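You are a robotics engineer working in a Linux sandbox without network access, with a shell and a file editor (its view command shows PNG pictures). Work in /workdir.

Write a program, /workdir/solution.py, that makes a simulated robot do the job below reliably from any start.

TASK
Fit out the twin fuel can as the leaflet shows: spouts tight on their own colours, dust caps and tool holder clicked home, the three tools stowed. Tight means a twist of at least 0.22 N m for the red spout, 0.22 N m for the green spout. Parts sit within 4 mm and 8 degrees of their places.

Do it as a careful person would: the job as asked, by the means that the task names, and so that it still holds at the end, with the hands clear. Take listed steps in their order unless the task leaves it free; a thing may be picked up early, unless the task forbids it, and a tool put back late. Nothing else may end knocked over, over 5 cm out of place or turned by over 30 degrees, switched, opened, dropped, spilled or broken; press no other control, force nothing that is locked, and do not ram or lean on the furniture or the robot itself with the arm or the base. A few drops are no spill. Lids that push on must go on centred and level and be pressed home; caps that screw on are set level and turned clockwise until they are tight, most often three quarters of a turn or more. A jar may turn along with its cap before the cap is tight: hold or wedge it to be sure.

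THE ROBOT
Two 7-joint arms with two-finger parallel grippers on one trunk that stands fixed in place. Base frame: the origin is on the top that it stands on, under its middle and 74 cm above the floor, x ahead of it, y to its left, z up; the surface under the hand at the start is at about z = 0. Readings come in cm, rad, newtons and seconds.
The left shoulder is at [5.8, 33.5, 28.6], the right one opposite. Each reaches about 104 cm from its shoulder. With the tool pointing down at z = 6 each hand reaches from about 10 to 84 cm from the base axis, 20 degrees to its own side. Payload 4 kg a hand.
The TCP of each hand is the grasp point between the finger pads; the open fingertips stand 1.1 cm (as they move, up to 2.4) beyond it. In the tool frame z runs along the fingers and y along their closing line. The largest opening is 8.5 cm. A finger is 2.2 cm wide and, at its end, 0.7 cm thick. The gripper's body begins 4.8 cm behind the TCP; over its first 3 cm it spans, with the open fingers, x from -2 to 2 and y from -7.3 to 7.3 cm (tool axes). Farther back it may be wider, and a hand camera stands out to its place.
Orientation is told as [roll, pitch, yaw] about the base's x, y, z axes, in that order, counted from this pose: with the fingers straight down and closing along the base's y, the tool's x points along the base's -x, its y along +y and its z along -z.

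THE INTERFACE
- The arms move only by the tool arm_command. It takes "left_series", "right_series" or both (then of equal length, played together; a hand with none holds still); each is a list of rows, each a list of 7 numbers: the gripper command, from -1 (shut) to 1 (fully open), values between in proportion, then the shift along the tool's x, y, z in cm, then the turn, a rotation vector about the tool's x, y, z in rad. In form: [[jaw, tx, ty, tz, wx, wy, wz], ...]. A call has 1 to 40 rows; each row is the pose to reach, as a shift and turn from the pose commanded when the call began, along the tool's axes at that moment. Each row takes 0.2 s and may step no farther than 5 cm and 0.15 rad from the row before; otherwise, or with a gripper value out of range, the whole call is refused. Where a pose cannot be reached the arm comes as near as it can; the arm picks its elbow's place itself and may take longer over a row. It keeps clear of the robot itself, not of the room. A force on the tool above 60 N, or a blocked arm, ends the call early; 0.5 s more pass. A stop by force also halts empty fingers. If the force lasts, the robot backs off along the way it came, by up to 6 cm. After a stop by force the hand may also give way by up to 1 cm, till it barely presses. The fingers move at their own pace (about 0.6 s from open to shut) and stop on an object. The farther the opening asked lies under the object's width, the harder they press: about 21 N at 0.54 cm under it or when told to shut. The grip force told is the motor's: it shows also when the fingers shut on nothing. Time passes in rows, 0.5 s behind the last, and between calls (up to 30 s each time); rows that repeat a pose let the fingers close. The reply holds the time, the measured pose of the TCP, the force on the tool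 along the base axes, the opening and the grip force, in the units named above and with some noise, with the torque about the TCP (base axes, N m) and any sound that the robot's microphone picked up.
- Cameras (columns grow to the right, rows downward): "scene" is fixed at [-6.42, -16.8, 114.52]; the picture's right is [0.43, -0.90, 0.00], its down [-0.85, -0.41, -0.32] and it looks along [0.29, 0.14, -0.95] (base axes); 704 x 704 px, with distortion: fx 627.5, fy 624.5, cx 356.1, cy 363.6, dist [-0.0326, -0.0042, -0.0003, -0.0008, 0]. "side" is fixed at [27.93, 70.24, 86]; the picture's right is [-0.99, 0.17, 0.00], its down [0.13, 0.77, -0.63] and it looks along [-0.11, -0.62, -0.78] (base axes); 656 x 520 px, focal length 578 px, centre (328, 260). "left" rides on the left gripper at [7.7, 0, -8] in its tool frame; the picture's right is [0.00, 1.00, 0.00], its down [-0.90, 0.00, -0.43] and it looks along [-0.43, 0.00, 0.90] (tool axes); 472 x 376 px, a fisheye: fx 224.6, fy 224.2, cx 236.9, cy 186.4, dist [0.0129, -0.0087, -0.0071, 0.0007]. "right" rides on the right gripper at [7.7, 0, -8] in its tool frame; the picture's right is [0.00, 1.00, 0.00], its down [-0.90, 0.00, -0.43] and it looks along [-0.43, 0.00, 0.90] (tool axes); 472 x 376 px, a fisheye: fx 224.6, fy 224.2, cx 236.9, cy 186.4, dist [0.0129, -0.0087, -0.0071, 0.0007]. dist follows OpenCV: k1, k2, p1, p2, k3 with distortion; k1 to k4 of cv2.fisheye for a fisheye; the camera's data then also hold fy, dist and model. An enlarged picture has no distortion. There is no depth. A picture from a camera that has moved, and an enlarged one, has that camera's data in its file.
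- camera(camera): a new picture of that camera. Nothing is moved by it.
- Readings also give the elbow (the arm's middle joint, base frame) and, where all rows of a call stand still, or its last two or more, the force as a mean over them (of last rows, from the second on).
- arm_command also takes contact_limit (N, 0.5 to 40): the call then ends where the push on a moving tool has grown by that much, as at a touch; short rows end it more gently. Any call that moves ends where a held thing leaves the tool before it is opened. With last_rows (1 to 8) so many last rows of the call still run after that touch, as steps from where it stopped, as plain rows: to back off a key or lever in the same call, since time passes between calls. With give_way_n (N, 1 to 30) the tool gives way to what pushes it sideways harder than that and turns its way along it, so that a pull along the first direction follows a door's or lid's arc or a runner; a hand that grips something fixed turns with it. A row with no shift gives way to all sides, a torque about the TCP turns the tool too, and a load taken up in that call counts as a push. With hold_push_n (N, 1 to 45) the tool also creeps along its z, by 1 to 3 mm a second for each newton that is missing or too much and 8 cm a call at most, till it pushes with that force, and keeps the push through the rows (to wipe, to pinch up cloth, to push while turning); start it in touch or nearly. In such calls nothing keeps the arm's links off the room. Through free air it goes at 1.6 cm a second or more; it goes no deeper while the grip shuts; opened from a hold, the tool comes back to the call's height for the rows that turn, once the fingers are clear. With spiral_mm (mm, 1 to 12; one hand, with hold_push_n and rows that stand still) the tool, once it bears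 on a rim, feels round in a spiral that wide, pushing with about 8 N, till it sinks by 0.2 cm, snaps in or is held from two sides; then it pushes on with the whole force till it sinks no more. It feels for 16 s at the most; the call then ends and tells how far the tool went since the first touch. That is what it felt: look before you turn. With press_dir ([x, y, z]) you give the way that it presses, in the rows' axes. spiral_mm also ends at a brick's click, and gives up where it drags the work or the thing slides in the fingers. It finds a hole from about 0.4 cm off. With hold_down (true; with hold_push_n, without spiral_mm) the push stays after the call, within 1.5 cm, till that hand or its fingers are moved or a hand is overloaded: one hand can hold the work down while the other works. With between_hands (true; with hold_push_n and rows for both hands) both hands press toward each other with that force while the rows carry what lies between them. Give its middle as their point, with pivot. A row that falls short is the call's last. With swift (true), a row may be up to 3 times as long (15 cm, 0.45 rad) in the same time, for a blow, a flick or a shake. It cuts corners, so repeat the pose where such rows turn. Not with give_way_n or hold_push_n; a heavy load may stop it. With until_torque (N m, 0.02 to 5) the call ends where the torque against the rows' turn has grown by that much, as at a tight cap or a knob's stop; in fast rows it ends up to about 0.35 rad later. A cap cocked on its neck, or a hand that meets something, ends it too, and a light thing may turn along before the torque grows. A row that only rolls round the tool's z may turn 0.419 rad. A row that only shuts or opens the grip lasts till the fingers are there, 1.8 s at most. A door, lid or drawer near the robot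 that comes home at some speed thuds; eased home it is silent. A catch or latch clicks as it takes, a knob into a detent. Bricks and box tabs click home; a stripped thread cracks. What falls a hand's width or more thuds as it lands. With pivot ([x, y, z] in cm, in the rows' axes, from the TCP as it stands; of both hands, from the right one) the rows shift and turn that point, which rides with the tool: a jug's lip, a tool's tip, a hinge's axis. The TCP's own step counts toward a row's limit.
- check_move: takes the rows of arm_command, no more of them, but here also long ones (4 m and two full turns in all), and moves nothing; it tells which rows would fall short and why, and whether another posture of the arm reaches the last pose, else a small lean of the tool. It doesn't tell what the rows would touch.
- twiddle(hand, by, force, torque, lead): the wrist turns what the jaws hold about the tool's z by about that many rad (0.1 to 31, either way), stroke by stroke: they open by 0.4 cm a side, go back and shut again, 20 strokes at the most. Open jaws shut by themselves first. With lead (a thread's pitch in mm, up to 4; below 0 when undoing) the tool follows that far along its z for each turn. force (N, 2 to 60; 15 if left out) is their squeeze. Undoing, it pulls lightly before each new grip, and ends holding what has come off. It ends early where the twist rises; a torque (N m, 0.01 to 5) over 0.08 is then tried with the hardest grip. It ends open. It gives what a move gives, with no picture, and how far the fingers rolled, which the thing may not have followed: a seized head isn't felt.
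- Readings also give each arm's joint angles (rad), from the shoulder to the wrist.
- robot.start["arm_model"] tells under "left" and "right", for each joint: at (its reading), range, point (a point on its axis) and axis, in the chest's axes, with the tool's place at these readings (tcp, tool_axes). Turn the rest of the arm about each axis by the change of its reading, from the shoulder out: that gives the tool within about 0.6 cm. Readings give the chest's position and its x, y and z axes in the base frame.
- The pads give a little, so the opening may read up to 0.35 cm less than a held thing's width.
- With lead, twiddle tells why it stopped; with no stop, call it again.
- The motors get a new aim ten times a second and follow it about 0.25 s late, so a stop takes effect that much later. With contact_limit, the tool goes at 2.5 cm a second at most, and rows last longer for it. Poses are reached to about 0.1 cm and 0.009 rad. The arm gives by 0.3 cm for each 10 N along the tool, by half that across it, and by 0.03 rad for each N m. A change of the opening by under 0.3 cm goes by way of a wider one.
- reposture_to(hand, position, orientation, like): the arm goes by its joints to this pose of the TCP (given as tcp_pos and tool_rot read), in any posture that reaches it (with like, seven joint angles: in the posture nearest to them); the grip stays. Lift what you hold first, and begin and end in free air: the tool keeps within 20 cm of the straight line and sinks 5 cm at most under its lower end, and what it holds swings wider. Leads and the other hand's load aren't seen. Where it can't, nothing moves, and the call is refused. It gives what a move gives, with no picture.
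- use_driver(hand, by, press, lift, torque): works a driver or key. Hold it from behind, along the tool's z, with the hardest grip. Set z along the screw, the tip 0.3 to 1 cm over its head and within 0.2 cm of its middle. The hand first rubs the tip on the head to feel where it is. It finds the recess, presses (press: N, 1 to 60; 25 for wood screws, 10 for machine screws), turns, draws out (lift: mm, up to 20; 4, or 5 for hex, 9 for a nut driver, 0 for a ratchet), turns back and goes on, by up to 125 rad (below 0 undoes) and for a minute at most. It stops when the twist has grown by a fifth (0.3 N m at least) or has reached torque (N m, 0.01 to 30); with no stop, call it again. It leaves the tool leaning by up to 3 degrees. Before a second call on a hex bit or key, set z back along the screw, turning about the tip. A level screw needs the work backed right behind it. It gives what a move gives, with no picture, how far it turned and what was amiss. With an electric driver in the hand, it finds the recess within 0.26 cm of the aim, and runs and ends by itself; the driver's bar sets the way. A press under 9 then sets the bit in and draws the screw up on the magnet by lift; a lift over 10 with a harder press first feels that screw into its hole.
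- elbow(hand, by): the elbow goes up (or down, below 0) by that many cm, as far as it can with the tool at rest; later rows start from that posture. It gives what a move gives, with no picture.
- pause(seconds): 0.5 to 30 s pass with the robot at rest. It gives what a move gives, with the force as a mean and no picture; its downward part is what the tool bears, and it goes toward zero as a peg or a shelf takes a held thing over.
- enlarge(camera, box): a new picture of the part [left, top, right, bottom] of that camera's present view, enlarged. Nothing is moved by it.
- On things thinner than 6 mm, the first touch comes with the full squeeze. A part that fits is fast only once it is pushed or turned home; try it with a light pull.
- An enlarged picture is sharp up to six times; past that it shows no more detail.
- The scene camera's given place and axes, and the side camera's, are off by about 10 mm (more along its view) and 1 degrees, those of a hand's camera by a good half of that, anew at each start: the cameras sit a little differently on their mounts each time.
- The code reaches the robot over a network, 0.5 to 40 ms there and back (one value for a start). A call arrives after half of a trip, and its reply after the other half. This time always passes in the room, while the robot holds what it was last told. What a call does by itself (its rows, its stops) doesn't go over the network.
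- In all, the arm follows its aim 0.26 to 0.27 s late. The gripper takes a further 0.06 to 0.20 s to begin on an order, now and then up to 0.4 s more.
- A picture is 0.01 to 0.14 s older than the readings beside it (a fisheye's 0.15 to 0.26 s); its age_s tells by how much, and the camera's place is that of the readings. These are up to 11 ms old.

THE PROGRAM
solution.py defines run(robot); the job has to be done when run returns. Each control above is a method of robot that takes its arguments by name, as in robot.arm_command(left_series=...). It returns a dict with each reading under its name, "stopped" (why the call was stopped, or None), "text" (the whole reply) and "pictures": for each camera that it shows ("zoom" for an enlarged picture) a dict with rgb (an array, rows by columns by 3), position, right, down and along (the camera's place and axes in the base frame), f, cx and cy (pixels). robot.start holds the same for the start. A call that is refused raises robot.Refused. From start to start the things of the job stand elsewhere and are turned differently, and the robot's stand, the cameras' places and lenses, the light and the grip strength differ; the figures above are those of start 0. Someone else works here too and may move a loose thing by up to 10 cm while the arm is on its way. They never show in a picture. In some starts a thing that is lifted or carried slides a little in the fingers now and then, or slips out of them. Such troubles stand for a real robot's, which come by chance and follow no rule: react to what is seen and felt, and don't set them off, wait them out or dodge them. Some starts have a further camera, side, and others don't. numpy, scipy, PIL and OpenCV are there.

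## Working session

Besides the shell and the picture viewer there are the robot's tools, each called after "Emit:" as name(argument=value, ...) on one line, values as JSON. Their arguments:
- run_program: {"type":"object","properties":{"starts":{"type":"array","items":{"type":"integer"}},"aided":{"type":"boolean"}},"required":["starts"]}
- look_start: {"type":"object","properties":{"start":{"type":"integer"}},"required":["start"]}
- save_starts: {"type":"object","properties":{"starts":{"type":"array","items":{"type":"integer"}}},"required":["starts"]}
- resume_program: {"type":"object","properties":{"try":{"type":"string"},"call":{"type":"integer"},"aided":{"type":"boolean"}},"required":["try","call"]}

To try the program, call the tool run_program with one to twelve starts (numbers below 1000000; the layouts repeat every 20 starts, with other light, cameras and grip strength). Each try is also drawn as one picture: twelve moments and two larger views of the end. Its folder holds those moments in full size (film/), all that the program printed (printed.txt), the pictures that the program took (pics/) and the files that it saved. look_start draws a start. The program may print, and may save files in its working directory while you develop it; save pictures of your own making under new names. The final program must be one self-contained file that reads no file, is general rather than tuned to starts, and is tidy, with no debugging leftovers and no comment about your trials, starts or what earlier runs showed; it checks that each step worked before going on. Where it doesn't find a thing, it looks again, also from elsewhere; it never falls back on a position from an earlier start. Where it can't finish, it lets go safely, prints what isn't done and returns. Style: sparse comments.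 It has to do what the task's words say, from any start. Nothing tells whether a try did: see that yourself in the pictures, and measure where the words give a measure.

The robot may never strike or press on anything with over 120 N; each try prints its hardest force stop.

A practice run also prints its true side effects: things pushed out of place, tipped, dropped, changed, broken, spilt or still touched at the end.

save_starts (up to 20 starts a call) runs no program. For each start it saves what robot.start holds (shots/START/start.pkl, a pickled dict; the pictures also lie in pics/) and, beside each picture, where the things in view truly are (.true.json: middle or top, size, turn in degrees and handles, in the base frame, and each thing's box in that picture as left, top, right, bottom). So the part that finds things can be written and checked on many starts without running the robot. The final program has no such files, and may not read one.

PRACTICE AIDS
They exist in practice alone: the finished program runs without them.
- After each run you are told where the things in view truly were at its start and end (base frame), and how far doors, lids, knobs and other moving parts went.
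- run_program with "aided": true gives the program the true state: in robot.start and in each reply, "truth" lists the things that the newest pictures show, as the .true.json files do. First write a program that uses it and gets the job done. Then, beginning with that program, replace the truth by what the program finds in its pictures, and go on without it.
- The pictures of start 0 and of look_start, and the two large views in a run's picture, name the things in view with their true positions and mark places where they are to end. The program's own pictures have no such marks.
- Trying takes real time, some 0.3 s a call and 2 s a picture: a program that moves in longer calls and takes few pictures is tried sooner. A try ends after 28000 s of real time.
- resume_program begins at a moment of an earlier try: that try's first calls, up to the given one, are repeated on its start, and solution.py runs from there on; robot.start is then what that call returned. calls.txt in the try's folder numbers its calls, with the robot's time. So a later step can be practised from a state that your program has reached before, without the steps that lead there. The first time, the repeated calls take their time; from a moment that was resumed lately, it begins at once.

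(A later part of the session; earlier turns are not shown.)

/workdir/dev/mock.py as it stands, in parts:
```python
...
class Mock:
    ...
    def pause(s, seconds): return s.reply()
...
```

```bash
cd /workdir/runs && grep -l twiddle */calls.txt; grep -h -i "twiddle" */printed.txt | cut -c1-400 | head; for s in 40 52; do echo; grep -E "twist|roll -> stopped" 028_start$s/log.txt | cut -c1-200; done; awk '/install dust cap of the red/{f=1} /install wedge/{f=0} f' 028_start40/log.txt | grep -E "click|lower|push|heard|check|let_go|install" | cut -c1-200
```

```text
 380  670 1342    roll -> stopped in row 22 (right hand): the torq r [35.17 16.2  24.92] tilt 1 F[ 0.3 -1.8  0.7] T[-0.08  0.1  -0.08] gap 2.36 q7 0.50 held [35.15 16.27 17.33] tilt 0.6
 382  674 1353    twist 0.12 r [35.18 16.22 24.9 ] tilt 1 F[-0.98 -5.36 19.43] T[0.02 0.1  0.12] gap 2.39 q7 0.47 held [35.22 16.35 17.31] tilt 1.2
 383  675 1358    twist 0.10 r [35.18 16.24 24.88] tilt 1 F[-1.71 -5.37 19.06] T[-0.05  0.1   0.1 ] gap 2.43 q7 0.44 held [35.25 16.38 17.29] tilt 1.3
 384  676 1362    twist 0.14 r [35.19 16.23 24.86] tilt 1 F[-1.42 -4.33 18.91] T[0.   0.09 0.14] gap 2.43 q7 0.41 held [35.25 16.42 17.28] tilt 1.6
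 385  678 1366    twist 0.23 r [35.19 16.25 24.85] tilt 1 F[-0.75 -3.34 19.46] T[-0.03  0.07  0.23] gap 2.43 q7 0.39 held [35.28 16.42 17.27] tilt 1.6
 386  679 1370    twist 0.25 r [35.2  16.26 24.84] tilt 2 F[-1.05 -3.74 19.7 ] T[ 0.02 -0.17  0.25] gap 2.43 q7 0.36 held [35.29 16.44 17.26] tilt 1.7
 387  680 1374    twist 0.34 r [35.2  16.27 24.82] tilt 1 F[-0.81 -4.19 19.73] T[0.02 0.   0.34] gap 2.43 q7 0.34 held [35.28 16.42 17.23] tilt 1.4
 388  682 1378    twist 0.36 r [35.19 16.32 24.82] tilt 1 F[-0.96 -3.49 19.43] T[ 0.06 -0.18  0.36] gap 2.43 q7 0.31 held [35.26 16.51 17.24] tilt 1.6
 389  683 1382    twist 0.43 r [35.19 16.35 24.81] tilt 1 F[-0.65 -3.79 20.1 ] T[-0.02 -0.05  0.43] gap 2.43 q7 0.29 held [35.3  16.51 17.23] tilt 1.6
 491  846 1755    roll -> stopped in row 21 (right hand): the torq r [35.46 -2.29 24.93] tilt 0 F[ 1.8 -1.3  0.7] T[-0.03 -0.05 -0.12] gap 2.36 q7 0.56 held [35.52 -2.34 17.38] tilt 0.3
 493  849 1765    twist 0.35 r [35.47 -2.28 24.91] tilt 1 F[ 0.6  -6.75 20.11] T[0.03 0.05 0.35] gap 2.39 q7 0.55 held [35.58 -2.31 17.36] tilt 0.6
 494  850 1769    twist 0.35 r [35.46 -2.24 24.88] tilt 1 F[ 0.06 -6.63 19.95] T[ 0.07 -0.12  0.35] gap 2.48 q7 0.52 held [35.56 -2.26 17.33] tilt 0.6
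 495  852 1774    twist 0.46 r [35.46 -2.21 24.89] tilt 1 F[ 0.05 -6.31 19.34] T[ 0.01 -0.12  0.46] gap 2.44 q7 0.50 held [35.57 -2.25 17.34] tilt 0.6

 364  600 1257    roll -> stopped in row 22 (right hand): the torq r [51.26 -3.32 24.96] tilt 0 F[ 0.5 -1.2  0.5] T[ 0.03 -0.07  0.03] gap 2.35 q7 0.51 held [51.3  -3.29 17.31] tilt 0.5
 366  604 1268    twist 0.31 r [51.28 -3.3  24.93] tilt 1 F[-3.01 -6.14 18.87] T[0.09 0.02 0.31] gap 2.42 q7 0.49 held [51.41 -3.25 17.29] tilt 1.2
 367  605 1272    twist 0.46 r [51.28 -3.26 24.9 ] tilt 1 F[-2.21 -4.41 18.46] T[ 0.05 -0.09  0.46] gap 2.51 q7 0.47 held [51.39 -3.18 17.26] tilt 1.2
 469  776 1668    roll -> stopped in row 21 (left hand): the torqu l [51.87 15.12 24.91] tilt 0 F[-0.1  0.4  0.3] T[-0.16 -0.08 -0.05] gap 2.42 q7 -0.61 held [51.89 15.08 17.29] tilt 0.2
 471  780 1680    twist 0.12 l [51.88 15.12 24.87] tilt 0 F[-5.88  0.6  20.09] T[0.09 0.01 0.12] gap 2.54 q7 -0.59 held [51.88 15.09 17.25] tilt 0.1
 472  781 1684    twist 0.12 l [51.89 15.12 24.86] tilt 0 F[-5.97  0.97 20.22] T[0.05 0.1  0.12] gap 2.54 q7 -0.56 held [51.92 15.09 17.24] tilt 0.3
 473  782 1689    twist 0.17 l [51.9  15.1  24.89] tilt 1 F[-5.08  1.15 19.99] T[0.   0.03 0.17] gap 2.48 q7 -0.53 held [51.95 15.05 17.27] tilt 0.5
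 474  784 1693    twist 0.16 l [51.91 15.1  24.87] tilt 1 F[-3.73  1.46 19.58] T[ 0.03 -0.07  0.16] gap 2.48 q7 -0.51 held [51.94 15.04 17.25] tilt 0.4
 475  785 1697    twist 0.17 l [51.92 15.1  24.85] tilt 1 F[-3.82  1.29 19.04] T[-0.03 -0.04  0.17] gap 2.48 q7 -0.49 held [51.95 15.03 17.23] tilt 0.5
 476  786 1702    twist 0.27 l [51.93 15.1  24.84] tilt 1 F[-3.86  1.2  19.65] T[ 0.01 -0.06  0.27] gap 2.46 q7 -0.46 held [51.98 15.02 17.22] tilt 0.6
 477  788 1706    twist 0.31 l [51.92 15.11 24.79] tilt 1 F[-4.16  1.4  19.36] T[ 0.05 -0.01  0.31] gap 2.46 q7 -0.43 held [51.97 15.03 17.17] tilt 0.6
 478  789 1710    twist 0.36 l [51.94 15.11 24.78] tilt 1 F[-3.   -0.33 19.07] T[0.03 0.04 0.36] gap 2.46 q7 -0.41 held [52.01 15.02 17.16] tilt 0.8
 479  790 1715    twist 0.34 l [51.94 15.11 24.77] tilt 1 F[-4.17  0.85 20.26] T[0.   0.08 0.34] gap 2.46 q7 -0.39 held [52.01 15.04 17.15] tilt 0.8
 480  792 1720    twist 0.41 l [51.96 15.12 24.75] tilt 1 F[-2.93 -0.34 20.4 ] T[-0.05  0.08  0.41] gap 2.46 q7 -0.36 held [52.03 15.04 17.13] tilt 0.8
 502  857 1791  install dust cap of the red side
 538  922 1916   click left dust cap of the red side
 539  925 1924    lower -> 0.1 l [34.51 16.71 28.55] tilt 30 F[-0.4 -0.5  1.1] T[-0.03  0.   -0.02] gap 2.48 q7 -1.16 held [34.35 15.95 25.95] tilt 0.1
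 540  926 1930     arm_command ['heard: snap']
 540  926 1930    push -> . l [34.52 16.68 28.43] tilt 30 F[-2.42 -1.56 10.04] T[-0.06  0.08 -0.02] gap 2.48 q7 -1.15 held [34.36 15.91 25.83] tilt 0.3
 543  931 1937   let_go -> None l [34.47 16.77 34.98] tilt 30 F[-0.16  0.   -0.09] T[0.01 0.01 0.  ] gap 3.49 q7 -1.27
 543  931 1937   check left dust cap of the red side
 546  931 1946  install dust cap of the green side
 584  983 2033   click left dust cap of the green side
 585  986 2039    lower -> 0.14 l [35.55 -2.04 28.73] tilt 15 F[0.3 0.2 0.6] T[ 0.    0.01 -0.02] gap 2.48 q7 -1.98 held [35.37 -2.45 25.99] tilt 0.4
 586  987 2042     arm_command ['heard: snap']
 586  987 2042    push -> . l [35.56 -2.03 28.57] tilt 15 F[-0.46  2.15  9.83] T[ 0.11 -0.11  0.01] gap 2.48 q7 -1.98 held [35.4  -2.45 25.83] tilt 0.3
 589  992 2047   let_go -> None l [35.57 -1.95 34.96] tilt 15 F[-0.07  0.    0.22] T[-0.01 -0.04 -0.01] gap 3.45 q7 -1.98
 589  992 2047   check left dust cap of the green side
 592  992 2054  install tool holder
 640 1069 2183   click right tool holder
 641 1077 2205     arm_command ['heard: snap', "stopped in row 38 (right hand): the force on the tool changed by as much as was asked; the commanded pose now lies on the row's line, as far along as th
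 641 1077 2205    lower -> -0.13 r [25.29  6.25 18.75] tilt 0 F[-0.4 -1.3 -2.8] T[-0.09 -0.21 -0.01] gap 3.19 q7 0.16 held [25.39  6.23  8.37] tilt 0.1
 642 1079 2210    push -> . r [25.29  6.25 18.74] tilt 0 F[-1.32 -3.19 11.03] T[-0.18 -0.11  0.01] gap 3.19 q7 0.16 held [25.39  6.23  8.36] tilt 0.1
 645 1083 2216   let_go -> None r [25.24  6.26 25.16] tilt 0 F[ 0.13 -0.03 -0.05] T[-0.01  0.01  0.  ] gap 4.23 q7 0.22
 645 1083 2216   check right tool holder
```

```bash
cd /workdir && cat > /tmp/x1.py <<'EOF'
import numpy as np
def run(robot):
    def tell(tag, r):
        print(tag, [l[:330] for l in r['text'].split('\n') if l and not any(l.startswith(k) for k in ('left_', 'right_', 'chest', 'truth', 'head')) and 'joints allow' not in l], r['right_tcp_pos'], r['right_contact_force'], r['right_torque'], r['right_finger_gap'], r['right_grasp_force'], r['right_joint angles'][6])
        for t in robot.camera(camera='scene')['truth']:
            if t['name'] in ('twin fuel can', 'red spout'): print('    ', t['name'], t['centre'], t['yaw'], t['tilt'])
    tell('start', robot.pause(seconds=0.5))
    for k in range(3):
        r = robot.twiddle(hand='right', by=12, force=20, torque=0.4, lead=3); tell('twiddle', r)
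EOF
cp /tmp/x1.py solution.py
```

```text
(no output)
```

Emit:
resume_program(try="028_start21", call=301, aided=true)

```text
start 21: the program ran to its end; ended at 605 s after 8 calls; force stops 0; side effects: none; picture: runs/029_start21/film.png
truly, at the start (base frame, cm): twin fuel can middle [32.9, 1.2, 10.8], turned 30.0 degrees; sealing ring middle [27.7, 31.7, 1.5], turned -90.0 degrees; neck strainer middle [45.3, 19.9, 2.2], turned 120.0 degrees; sealing ring middle [27.7, 23.3, 1.5], turned -90.0 degrees; neck strainer middle [16.8, 34.3, 1.8], turned -44.0 degrees; pocket wedge middle [29.7, -36.1, 2.0], turned -90.0 degrees; timber crayon middle [29.4, -29.7, 2.0], turned -90.0 degrees; black plug spanner middle [32.6, -22.4, 1.5], turned -90.0 degrees; red spout middle [58.5, 7.8, 5.0], turned -163.0 degrees; red dust cap middle [47.5, 35.2, 1.5], turned 123.0 degrees; green spout middle [55.4, 37.3, 5.0], turned 6.0 degrees; green dust cap middle [62.0, 22.6, 1.1], turned -113.0 degrees; tool holder middle [46.7, -30.9, 5.3], turned -90.0 degrees; blue fittings tray middle [36.6, 27.5, 0.6], turned -90.0 degrees; beige tool tray middle [36.6, -29.5, 0.8], turned -90.0 degrees; fuel can leaflet middle [63.1, -38.0, 13.3], turned -90.0 degrees
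truly, at the end (base frame, cm): twin fuel can middle [33.0, -6.7, 10.8], turned -22.0 degrees; sealing ring middle [41.8, -9.4, 17.1], turned 170.0 degrees; neck strainer middle [24.9, -2.4, 18.2], turned 98.0 degrees; sealing ring middle [24.8, -2.3, 17.1], turned -112.0 degrees; neck strainer middle [41.8, -9.4, 18.2], turned -170.0 degrees; pocket wedge middle [29.7, -36.1, 2.0], turned -90.0 degrees; timber crayon middle [29.4, -29.7, 2.0], turned -90.0 degrees; black plug spanner middle [32.6, -22.5, 1.5], turned -90.0 degrees; red spout middle [24.9, -2.3, 22.4], turned -168.0 degrees; red dust cap middle [47.5, 35.2, 1.5], turned 123.0 degrees; green spout middle [55.4, 37.3, 5.0], turned 6.0 degrees; green dust cap middle [62.0, 22.6, 1.1], turned -113.0 degrees; tool holder middle [46.6, -31.0, 5.3], turned -90.0 degrees; beige tool tray middle [36.6, -29.6, 0.8], turned -90.0 degrees; blue fittings tray middle [36.6, 27.5, 0.6], turned -90.0 degrees
start ['clock: 483.9'] [24.38, -2.75, 25.9] [-0.6, -1.1, 0.5] [-0.01, -0.03, 0.01] 2.45 27.4 -2.126
     twin fuel can [32.8, 1.1, 10.8] 30.0 0
     red spout [24.3, -2.7, 23.3] -108.0 0
twiddle ['clock: 541.4', 'fingers rolled: 12.008', 'strokes: 5'] [24.35, -2.58, 25.2] [-0.7, 0.1, -0.1] [0.02, 0.01, -0.02] 3.6 0.0 -1.356
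     twin fuel can [32.9, 1.0, 10.8] 28.0 0
     red spout [24.4, -2.6, 22.7] -74.0 0
twiddle ['clock: 592.1', 'fingers rolled: 7.906', 'strokes: 5', 'stopped: the twist at the wrist rose to the torque asked for'] [24.32, -2.59, 24.87] [-0.2, 0.0, -0.6] [0.01, -0.03, 0.01] 3.56 0.0 -0.269
     twin fuel can [32.7, -6.6, 10.8] -21.0 0
     red spout [24.5, -2.4, 22.4] -167.0 0
twiddle ['clock: 604.5', 'fingers rolled: 0.175', 'strokes: 2', 'stopped: the twist at the wrist rose to the torque asked for'] [24.28, -2.54, 24.89] [0.3, 0.3, 0.7] [0.02, 0.0, -0.02] 3.65 0.0 -0.7
     twin fuel can [33.0, -6.7, 10.8] -22.0 0
     red spout [24.9, -2.3, 22.4] -168.0 0
```

```bash
cd /workdir/runs && awk '/install tool holder/{f=1} f' 028_start40/log.txt | cut -c1-200 | awk '/install/{n++} n<=4' | sed 's/doubt \[[^]]*\]//' | head -120
```

```text
 592  992 2054  install tool holder
 592  992 2054   fetch tool holder
 592  992 2055    inspect tool holder
 601 1016 2077      fit150 tool holder v2 sup 0.92 n 750 mid [ 36.4  -27.44   5.38] tilt 0.4 moved 0.06  err [ 0.   -0.04  0.08] truetilt 0
 601 1016 2078     fit151 tool holder v2 sup 0.92 n 750 mid [ 36.4  -27.44   5.38] tilt 0.4 moved 0.00  err [ 0.   -0.04  0.08] truetilt 0
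 601 1016 2079     fit152 tool holder v2 sup 0.38 n 892 mid [ 35.87 -27.34   5.35] tilt 0.4 moved 0.10  err [-0.53  0.06  0.05] truetilt 0
 601 1016 2082    choose right lean 0 w 3.18 open 5.18 cost 0.3
 606 1029 2097     fit153 tool holder v1 sup 0.94 n 299 mid [ 36.39 -27.5    5.17] tilt 0.4 moved 0.22  err [-0.01 -0.1  -0.13] truetilt 0
 606 1029 2097     fit154 tool holder v1 sup 0.94 n 300 mid [ 36.39 -27.5    5.17] tilt 0.4 moved 0.00  err [-0.01 -0.1  -0.13] truetilt 0
 609 1033 2104     fit155 tool holder v1 sup 0.95 n 298 mid [ 36.43 -27.55   5.2 ] tilt 0.2 moved 0.08  err [ 0.03 -0.15 -0.1 ] truetilt 0
 609 1033 2104     fit156 tool holder v2 sup 0.96 n 598 mid [ 36.4  -27.5    5.25] tilt 0.4 moved 0.08  err [ 0.   -0.1  -0.05] truetilt 0
 616 1041 2115    take -> None r [ 35.96 -27.47  10.65] tilt 0 F[0.04 0.04 0.1 ] T[0.   0.01 0.01] gap 3.19 q7 0.62 held [ 35.91 -27.45   0.34] tilt 0.4
 620 1046 2126     fit157 tool holder v2 sup 0.94 n 386 mid [ 36.5  -27.49  17.1 ] tilt 0.6 moved 0.05  err [ 0.   -0.19 -0.1 ] truetilt 0
 620 1046 2126     fit158 tool holder v2 sup 0.94 n 386 mid [ 36.5  -27.49  17.1 ] tilt 0.6 moved 0.05  err [ 0.   -0.19 -0.1 ] truetilt 0
 620 1046 2126    feel [-0.04 -0.   10.33] r [ 36.05 -27.45  22.54] tilt 0 F[ 0.12  0.03 -0.59] T[0.02 0.02 0.01] gap 3.19 q7 0.94 held [ 36.02 -27.42  12.21] tilt 0.6
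 620 1046 2126   bring right tool holder .
 626 1054 2144     fit159 tool holder v2 sup 0.94 n 388 mid [25.83  6.13 24.67] tilt 0.5 moved 0.07  err [ 0.13 -0.17 -0.13] truetilt 1
 626 1054 2145     fit160 tool holder v2 sup 0.94 n 388 mid [25.83  6.13 24.67] tilt 0.5 moved 0.07  err [ 0.13 -0.17 -0.13] truetilt 1
 626 1054 2145    feel [-0.07  0.07 10.35] r [25.26  6.15 30.12] tilt 1 F[ 0.   -0.03 -0.84] T[0.   0.01 0.01] gap 3.19 q7 0.23 held [25.43  6.12 19.77] tilt 0.5
 628 1054 2151     fit161 can v2 sup 0.83 n 730 mid [33.97  6.76 10.8 ] tilt 0.0 moved 0.09  err [-0.09 -0.05  0.3 ] truetilt 0
 632 1060 2162     fit162 tool holder v2 sup 0.94 n 376 mid [25.73  6.28 21.3 ] tilt 0.5 moved 0.04  err [ 0.13 -0.22 -0.1 ] truetilt 0
 632 1060 2162     fit163 tool holder v2 sup 0.94 n 376 mid [25.73  6.28 21.3 ] tilt 0.5 moved 0.04  err [ 0.13 -0.22 -0.1 ] truetilt 0
 632 1060 2162    feel [-0.1   0.12 10.38] r [25.19  6.33 26.78] tilt 0 F[ 0.13 -0.17 -0.86] T[-0.01  0.01  0.02] gap 3.19 q7 0.22 held [25.28  6.21 16.4 ] tilt 0.5
 634 1060 2169     fit164 can v4 sup 0.83 n 1402 mid [33.98  6.76 10.8 ] tilt 0.0 moved 0.00  err [-0.09 -0.05  0.23] truetilt 0
 640 1069 2183   brought r [25.26  6.3  26.01] tilt 1 F[ 0.2 -0.5 -0.2] T[-0.01  0.01 -0.01] gap 3.19 q7 0.22 held [25.3   6.3  15.63] tilt 0.3
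 640 1069 2183   click right tool holder
 641 1077 2205     arm_command ['heard: snap', "stopped in row 38 (right hand): the force on the tool changed by as much as was asked; the commanded pose now lies on the row's line, as far along as th
 641 1077 2205    lower -> -0.13 r [25.29  6.25 18.75] tilt 0 F[-0.4 -1.3 -2.8] T[-0.09 -0.21 -0.01] gap 3.19 q7 0.16 held [25.39  6.23  8.37] tilt 0.1
 642 1079 2210    push -> . r [25.29  6.25 18.74] tilt 0 F[-1.32 -3.19 11.03] T[-0.18 -0.11  0.01] gap 3.19 q7 0.16 held [25.39  6.23  8.36] tilt 0.1
 645 1083 2216   let_go -> None r [25.24  6.26 25.16] tilt 0 F[ 0.13 -0.03 -0.05] T[-0.01  0.01  0.  ] gap 4.23 q7 0.22
 645 1083 2216   check right tool holder
 648 1083 2221     fit165 can v2 sup 0.85 n 945 mid [33.95  6.86 10.8 ] tilt 0.0 moved 0.05  err [-0.12 -0.05 -0.06] truetilt 0
 648 1083 2222    fit166 tool holder v2 sup 0.88 n 606 mid [25.76  6.31 13.27] tilt 0.3 moved 0.18  err [ 0.06 -0.19 -0.13] truetilt 0
 648 1083 2222  SNAP 648 wedge
 648 1083 2222  install wedge
 648 1083 2222   fetch wedge
 648 1083 2223    inspect wedge
 655 1099 2245      fit167 wedge v2 sup 0.81 n 434 mid [ 25.02 -30.4    2.06] tilt 83.7 moved 0.11  err [ 0.02 -0.1   0.06] truetilt 84
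 655 1099 2246     fit168 wedge v2 sup 0.81 n 434 mid [ 25.02 -30.4    2.06] tilt 83.7 moved 0.00  err [ 0.02 -0.1   0.06] truetilt 84
 655 1099 2246     fit169 wedge v2 sup 0.42 n 385 mid [ 24.94 -30.62   1.69] tilt 99.1 moved 0.16  err [-0.06 -0.32 -0.31] truetilt 84
 655 1099 2250    choose left lean -90 w 5.18 open 7.18 cost 0.4
 663 1122 2274     fit170 wedge v1 sup 0.93 n 169 mid [ 24.9  -30.41   1.9 ] tilt 84.8 moved 0.10  err [-0.1  -0.11 -0.1 ] truetilt 84
 663 1122 2274     fit171 wedge v1 sup 0.93 n 169 mid [ 24.9  -30.41   1.9 ] tilt 84.8 moved 0.00  err [-0.1  -0.11 -0.1 ] truetilt 84
 666 1125 2279     fit172 wedge v1 sup 0.94 n 171 mid [ 24.94 -30.38   1.97] tilt 84.2 moved 0.08  err [-0.06 -0.08 -0.03] truetilt 84
 666 1125 2279     fit173 wedge v2 sup 0.96 n 340 mid [ 24.97 -30.39   1.96] tilt 84.0 moved 0.03  err [-0.03 -0.09 -0.04] truetilt 84
 674 1135 2289    take -> None l [ 24.73 -30.44   3.48] tilt 6 F[0.08 0.34 1.42] T[-0.09  0.02  0.02] gap 5.21 q7 -1.40 held [ 30.47 -30.15   1.55] tilt 84.1
 678 1138 2297     fit174 wedge v2 sup 0.95 n 267 mid [ 24.94 -30.47  13.94] tilt 84.7 moved 0.13  err [-0.16 -0.07  0.04] truetilt 84
 678 1138 2297     fit175 wedge v2 sup 0.96 n 271 mid [ 25.02 -30.47  13.94] tilt 84.3 moved 0.12  err [-0.08 -0.07  0.04] truetilt 84
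 678 1138 2297    feel [5.88 0.08 1.38] l [ 24.71 -30.45  15.42] tilt 6 F[-0.08 -0.09 -0.74] T[0.   0.   0.01] gap 5.21 q7 -1.39 held [ 30.41 -30.23  13.43] tilt 84.7
 678 1138 2297   pass_over left wedge
 685 1159 2330     fit176 wedge v2 sup 0.94 n 269 mid [38.02 -8.14 35.74] tilt 42.3 moved 0.14  err [ 0.12 -0.24  0.04] truetilt 43
 685 1159 2331     fit177 wedge v2 sup 0.94 n 268 mid [38.02 -8.14 35.74] tilt 42.3 moved 0.14  err [ 0.12 -0.24  0.04] truetilt 43
 685 1159 2331    feel [ 5.88 -0.01  1.65] l [36.92 -7.57 36.79] tilt 61 F[-0.05 -0.36 -0.44] T[0.02 0.05 0.01] gap 5.21 q7 1.76 held [38.08 -4.44 31.67] tilt 42.3
 695 1170 2347    take -> None r [ 37.96 -11.97  40.  ] tilt 42 F[-1.11  0.57  0.35] T[ 0.05 -0.02  0.03] gap 2.22 q7 -2.35 held [38.05 -4.41 31.72] tilt 42.4
 702 1180 2364     fit178 wedge v2 sup 0.93 n 277 mid [38.15 -8.   35.74] tilt 42.5 moved 0.17  err [ 0.05 -0.    0.04] truetilt 43
 702 1180 2364     fit179 wedge v2 sup 0.94 n 277 mid [38.15 -7.99 35.73] tilt 42.5 moved 0.17  err [0.05 0.01 0.03] truetilt 43
 702 1180 2364    feel [-0.09  0.04 11.33] r [ 38.01 -11.99  39.99] tilt 42 F[-0.22  0.15 -0.03] T[-0.04 -0.01 -0.03] gap 2.22 q7 -2.35 held [38.17 -4.29 31.68] tilt 42.5
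 702 1180 2364   bring right wedge .
 708 1190 2384     fit180 wedge v2 sup 0.92 n 277 mid [25.32  6.46 28.01] tilt 0.4 moved 0.27  err [ 0.02  0.16 -0.19] truetilt 0
 708 1190 2384     fit181 wedge v2 sup 0.92 n 277 mid [25.32  6.47 28.01] tilt 0.4 moved 0.28  err [ 0.02  0.17 -0.19] truetilt 0
 708 1190 2384    feel [-0.08  0.09 11.6 ] r [25.33  6.3  34.11] tilt 0 F[ 0.24 -0.09 -0.04] T[-0.01  0.03  0.03] gap 2.22 q7 -2.63 held [25.29  6.44 22.51] tilt 0.4
 710 1190 2389     fit182 can v2 sup 0.86 n 1309 mid [33.92  7.01 10.8 ] tilt 0.0 moved 0.03  err [-0.15  0.09 -0.26] truetilt 0
 714 1195 2399     fit183 wedge v2 sup 0.92 n 277 mid [25.26  6.46 25.03] tilt 0.5 moved 0.04  err [-0.04  0.06 -0.27] truetilt 0
 714 1195 2400     fit184 wedge v2 sup 0.92 n 277 mid [25.26  6.46 25.03] tilt 0.5 moved 0.04  err [-0.04  0.06 -0.27] truetilt 0
 714 1195 2400    feel [-0.1   0.12 11.61] r [25.24  6.29 31.14] tilt 1 F[-0.08 -0.01  0.02] T[-0.01  0.02 -0.01] gap 2.22 q7 -2.65 held [25.28  6.41 19.53] tilt 0.5
 716 1195 2408     fit185 can v4 sup 0.87 n 2491 mid [33.92  7.01 10.8 ] tilt 0.0 moved 0.00  err [-0.15  0.09 -0.26] truetilt 0
 722 1206 2425   brought r [25.21  6.41 30.32] tilt 1 F[-0.5 -0.4  0.2] T[0.02 0.   0.01] gap 2.22 q7 -2.65 held [25.3   6.65 18.71] tilt 0.4
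 723 1208 2429    arm_command ["stopped in row 6 (right hand): the force on the tool changed by as much as was asked; the commanded pose now lies on the row's line, as far along as the tool got"]
 723 1208 2429   lower -> 6.52 r [25.19  6.39 29.63] tilt 1 F[ 0.  -0.2  0.9] T[-0.02  0.    0.01] gap 2.22 q7 -2.65 held [25.27  6.62 18.02] tilt 0.4
 724 1219 2459    arm_command ['the right tool went since the first touch: [0.19, -0.15, -6.71]', 'stopped in row 4 (right hand): it sank and bears again, or is held from two sides; the commanded pose
 724 1219 2459   push -> . r [25.4   6.21 22.93] tilt 1 F[-0.35 -0.26  2.53] T[-0.04  0.04  0.02] gap 2.22 q7 -2.61 held [25.18  6.48 11.32] tilt 1.2
 727 1224 2467   let_go -> None r [25.4   6.22 29.91] tilt 1 F[0.23 0.   0.04] T[ 0.01 -0.05  0.03] gap 3.18 q7 -2.61
 727 1224 2467   check right wedge
 730 1224 2474     fit186 can v2 sup 0.84 n 1393 mid [33.89  7.   10.8 ] tilt 0.0 moved 0.03  err [-0.07  0.08  0.04] truetilt 0
 730 1224 2475    fit187 wedge v2 sup 0.93 n 208 mid [25.23  6.47 16.91] tilt 0.5 moved 0.10  err [ 0.03 -0.03 -0.09] truetilt 0
 730 1224 2475  SNAP 730 crayon
 730 1224 2475  install crayon
 730 1224 2475   fetch crayon
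 730 1224 2476    inspect crayon
 737 1240 2498      fit188 crayon v2 sup 0.78 n 228 mid [ 24.65 -23.94   2.08] tilt 90.1 moved 0.12  err [ 0.35 -0.04  0.08] truetilt 90
 737 1240 2498     fit189 crayon v2 sup 0.78 n 228 mid [ 24.65 -23.94   2.08] tilt 90.1 moved 0.00  err [ 0.35 -0.04  0.08] truetilt 90
 737 1240 2499     fit190 crayon v2 sup 0.82 n 234 mid [ 24.33 -23.96   2.08] tilt 90.0 moved 0.03  err [ 0.03 -0.06  0.08] truetilt 90
 737 1240 2502    choose right lean 45 w 1.58 open 3.58 cost 0.5
 742 1250 2514     fit191 crayon v1 sup 0.88 n 112 mid [ 24.04 -23.96   1.84] tilt 90.0 moved 0.37  err [-0.26 -0.06 -0.16] truetilt 90
 742 1250 2515     fit192 crayon v1 sup 0.88 n 110 mid [ 24.02 -23.97   1.82] tilt 90.1 moved 0.26  err [-0.28 -0.07 -0.18] truetilt 90
 745 1253 2520     fit193 crayon v1 sup 0.83 n 94 mid [ 24.16 -23.96   2.05] tilt 89.3 moved 0.02  err [-0.14 -0.06  0.05] truetilt 90
 745 1253 2520     fit194 crayon v2 sup 0.90 n 215 mid [ 24.26 -23.96   2.06] tilt 89.1 moved 0.05  err [-0.04 -0.06  0.06] truetilt 90
 753 1262 2531    take -> None r [ 29.69 -23.66   3.39] tilt 44 F[0.15 0.59 0.56] T[ 0.    0.02 -0.03] gap 1.57 q7 -0.41 held [ 19.01 -24.18   2.08] tilt 89.6
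 757 1266 2541     fit195 crayon v2 sup 0.73 n 62 mid [ 24.72 -23.93  14.02] tilt 88.9 moved 0.49  err [ 0.42 -0.03  0.12] truetilt 90
 757 1266 2541     fit196 crayon v2 sup 0.71 n 62 mid [ 24.08 -23.97  13.91] tilt 89.9 moved 0.21  err [-0.22 -0.07  0.01] truetilt 90
 757 1266 2541    feel [-6.34  0.06  8.11] r [ 29.66 -23.64  15.31] tilt 44 F[ 0.    0.08 -0.14] T[ 0.   -0.03  0.01] gap 1.57 q7 -0.42 held [ 19.48 -24.22  13.92] tilt 88.9
 757 1266 2541   bring right crayon .
 757 1266 2543    REFUSED reposture_to it found no way there; nothing moved
 763 1274 2558     fit197 crayon v2 sup 0.74 n 62 mid [25.46  2.06 28.09] tilt 0.3 moved 0.06  err [ 0.06 -0.14  0.39] truetilt 1
 763 1274 2558     fit198 crayon v2 sup 0.85 n 60 mid [25.51  1.97 26.91] tilt 3.9 moved 1.19  err [ 0.11 -0.23 -0.79] truetilt 1
 763 1274 2559    feel [-7.54  0.11  8.56] r [25.51  0.89 33.05] tilt 45 F[ 0.14  0.02 -0.58] T[-0.01  0.04 -0.03] gap 1.57 q7 1.31 held [25.55  1.62 21.67] tilt 3.9
 765 1274 2563     fit199 can v2 sup 0.88 n 830 mid [33.88  6.87 10.8 ] tilt 0.0 moved 0.03  err [-0.09 -0.05 -0.16] truetilt 0
 769 1279 2573     fit200 crayon v2 sup 0.85 n 62 mid [25.53  1.73 24.73] tilt 1.8 moved 0.14  err [ 0.13 -0.37 -0.77] truetilt 3
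 769 1279 2573     fit201 crayon v2 sup 0.85 n 62 mid [25.53  1.73 24.73] tilt 1.8 moved 0.14  err [ 0.13 -0.37 -0.77] truetilt 3
 769 1279 2573    feel [-7.7   0.23  8.37] r [25.5   0.39 30.8 ] tilt 49 F[-0.12  0.01 -0.49] T[ 0.03 -0.02 -0.02] gap 1.57 q7 1.42 held [25.59  1.58 19.49] tilt 1.8
 771 1279 2579     fit202 can v4 sup 0.87 n 1678 mid [33.9   6.89 10.8 ] tilt 0.0 moved 0.03  err [-0.07 -0.03 -0.15] truetilt 0
 777 1288 2592   brought r [25.49  0.46 29.94] tilt 51 F[0.2 0.1 0.3] T[ 0.03 -0.03  0.  ] gap 1.57 q7 1.46 held [25.48  2.04 18.67] tilt 0.3
 778 1290 2596    arm_command ["stopped in row 9 (right hand): the force on the tool changed by as much as was asked; the commanded pose now lies on the row's line, as far along as the tool got"]
 778 1290 2596   lower -> 5.91 r [25.52  0.38 28.73] tilt 51 F[-0.6  0.4  1.9] T[-0.01  0.04  0.03] gap 1.57 q7 1.47 held [25.5   1.96 17.46] tilt 0.3
 779 1301 2626    arm_command ['the right tool went since the first touch: [0.08, -0.34, -5.63]']
 779 1301 2626   push -> . r [25.63  0.01 23.1 ] tilt 49 F[-0.09 -0.16  2.09] T[-0.17  0.07  0.03] gap 1.57 q7 1.52 held [25.92  1.33 11.8 ] tilt 1.9
 782 1305 2633   let_go -> None r [25.64 -0.02 29.99] tilt 49 F[-0.02 -0.11  0.04] T[ 0.03 -0.04  0.01] gap 2.61 q7 1.41
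 782 1305 2633   check right crayon
 785 1305 2639     fit203 can v2 sup 0.88 n 1126 mid [33.91  6.9  10.8 ] tilt 0.0 moved 0.02  err [-0.06 -0.01  0.08] truetilt 0
 785 1305 2639    fit204 crayon v2 sup 0.77 n 44 mid [25.58  1.87 16.24] tilt 1.7 moved 0.56  err [-0.02 -0.13 -0.56] truetilt 0
 785 1305 2639    !! check the crayon does not sit in its place
 785 1305 2639   !! install the crayon does not sit in its place
 785 1305 2639  SNAP 785 crayon
```

```bash
cd /workdir; ls; wc -l src/*.py dev/*.py; ls runs | tail -20
```

```text
dev
pics
runs
shots
solution.py
src
start0
   129 src/10_geometry.py
   273 src/20_shapes.py
   163 src/30_arms.py
   356 src/40_vision.py
   234 src/50_hands.py
   140 src/60_plans.py
   254 src/65_scout.py
   451 src/70_job.py
    85 dev/base.py
     5 dev/build.py
   118 dev/debug.py
    10 dev/e1.py
    14 dev/e2.py
    15 dev/e3.py
    18 dev/e4.py
    37 dev/feas.py
    12 dev/feas2.py
     9 dev/feas3.py
    17 dev/ik.py
     5 dev/lib.py
    87 dev/meas.py
    76 dev/mock.py
     9 dev/mont.py
    63 dev/phys.py
    30 dev/rec.py
     6 dev/recs.py
    14 dev/scan.py
    24 dev/shapefit.py
    19 dev/t1.py
    14 dev/t2.py
     7 dev/t3.py
    13 dev/t4.py
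    28 dev/t5.py
    10 dev/t6.py
    30 dev/t7.py
     9 dev/t7s.py
    10 dev/t8.py
    18 dev/t9.py
    12 dev/truth.py
    31 dev/vis.py
    25 dev/world.py
  2880 total
025_start23
025_start26
025_start28
025_start31
025_start33
025_start35
025_start36
025_start37
025_start39
026_start21
026_start40
026_start44
027_start21
027_start40
027_start45
027_start52
028_start21
028_start40
028_start52
029_start21
```

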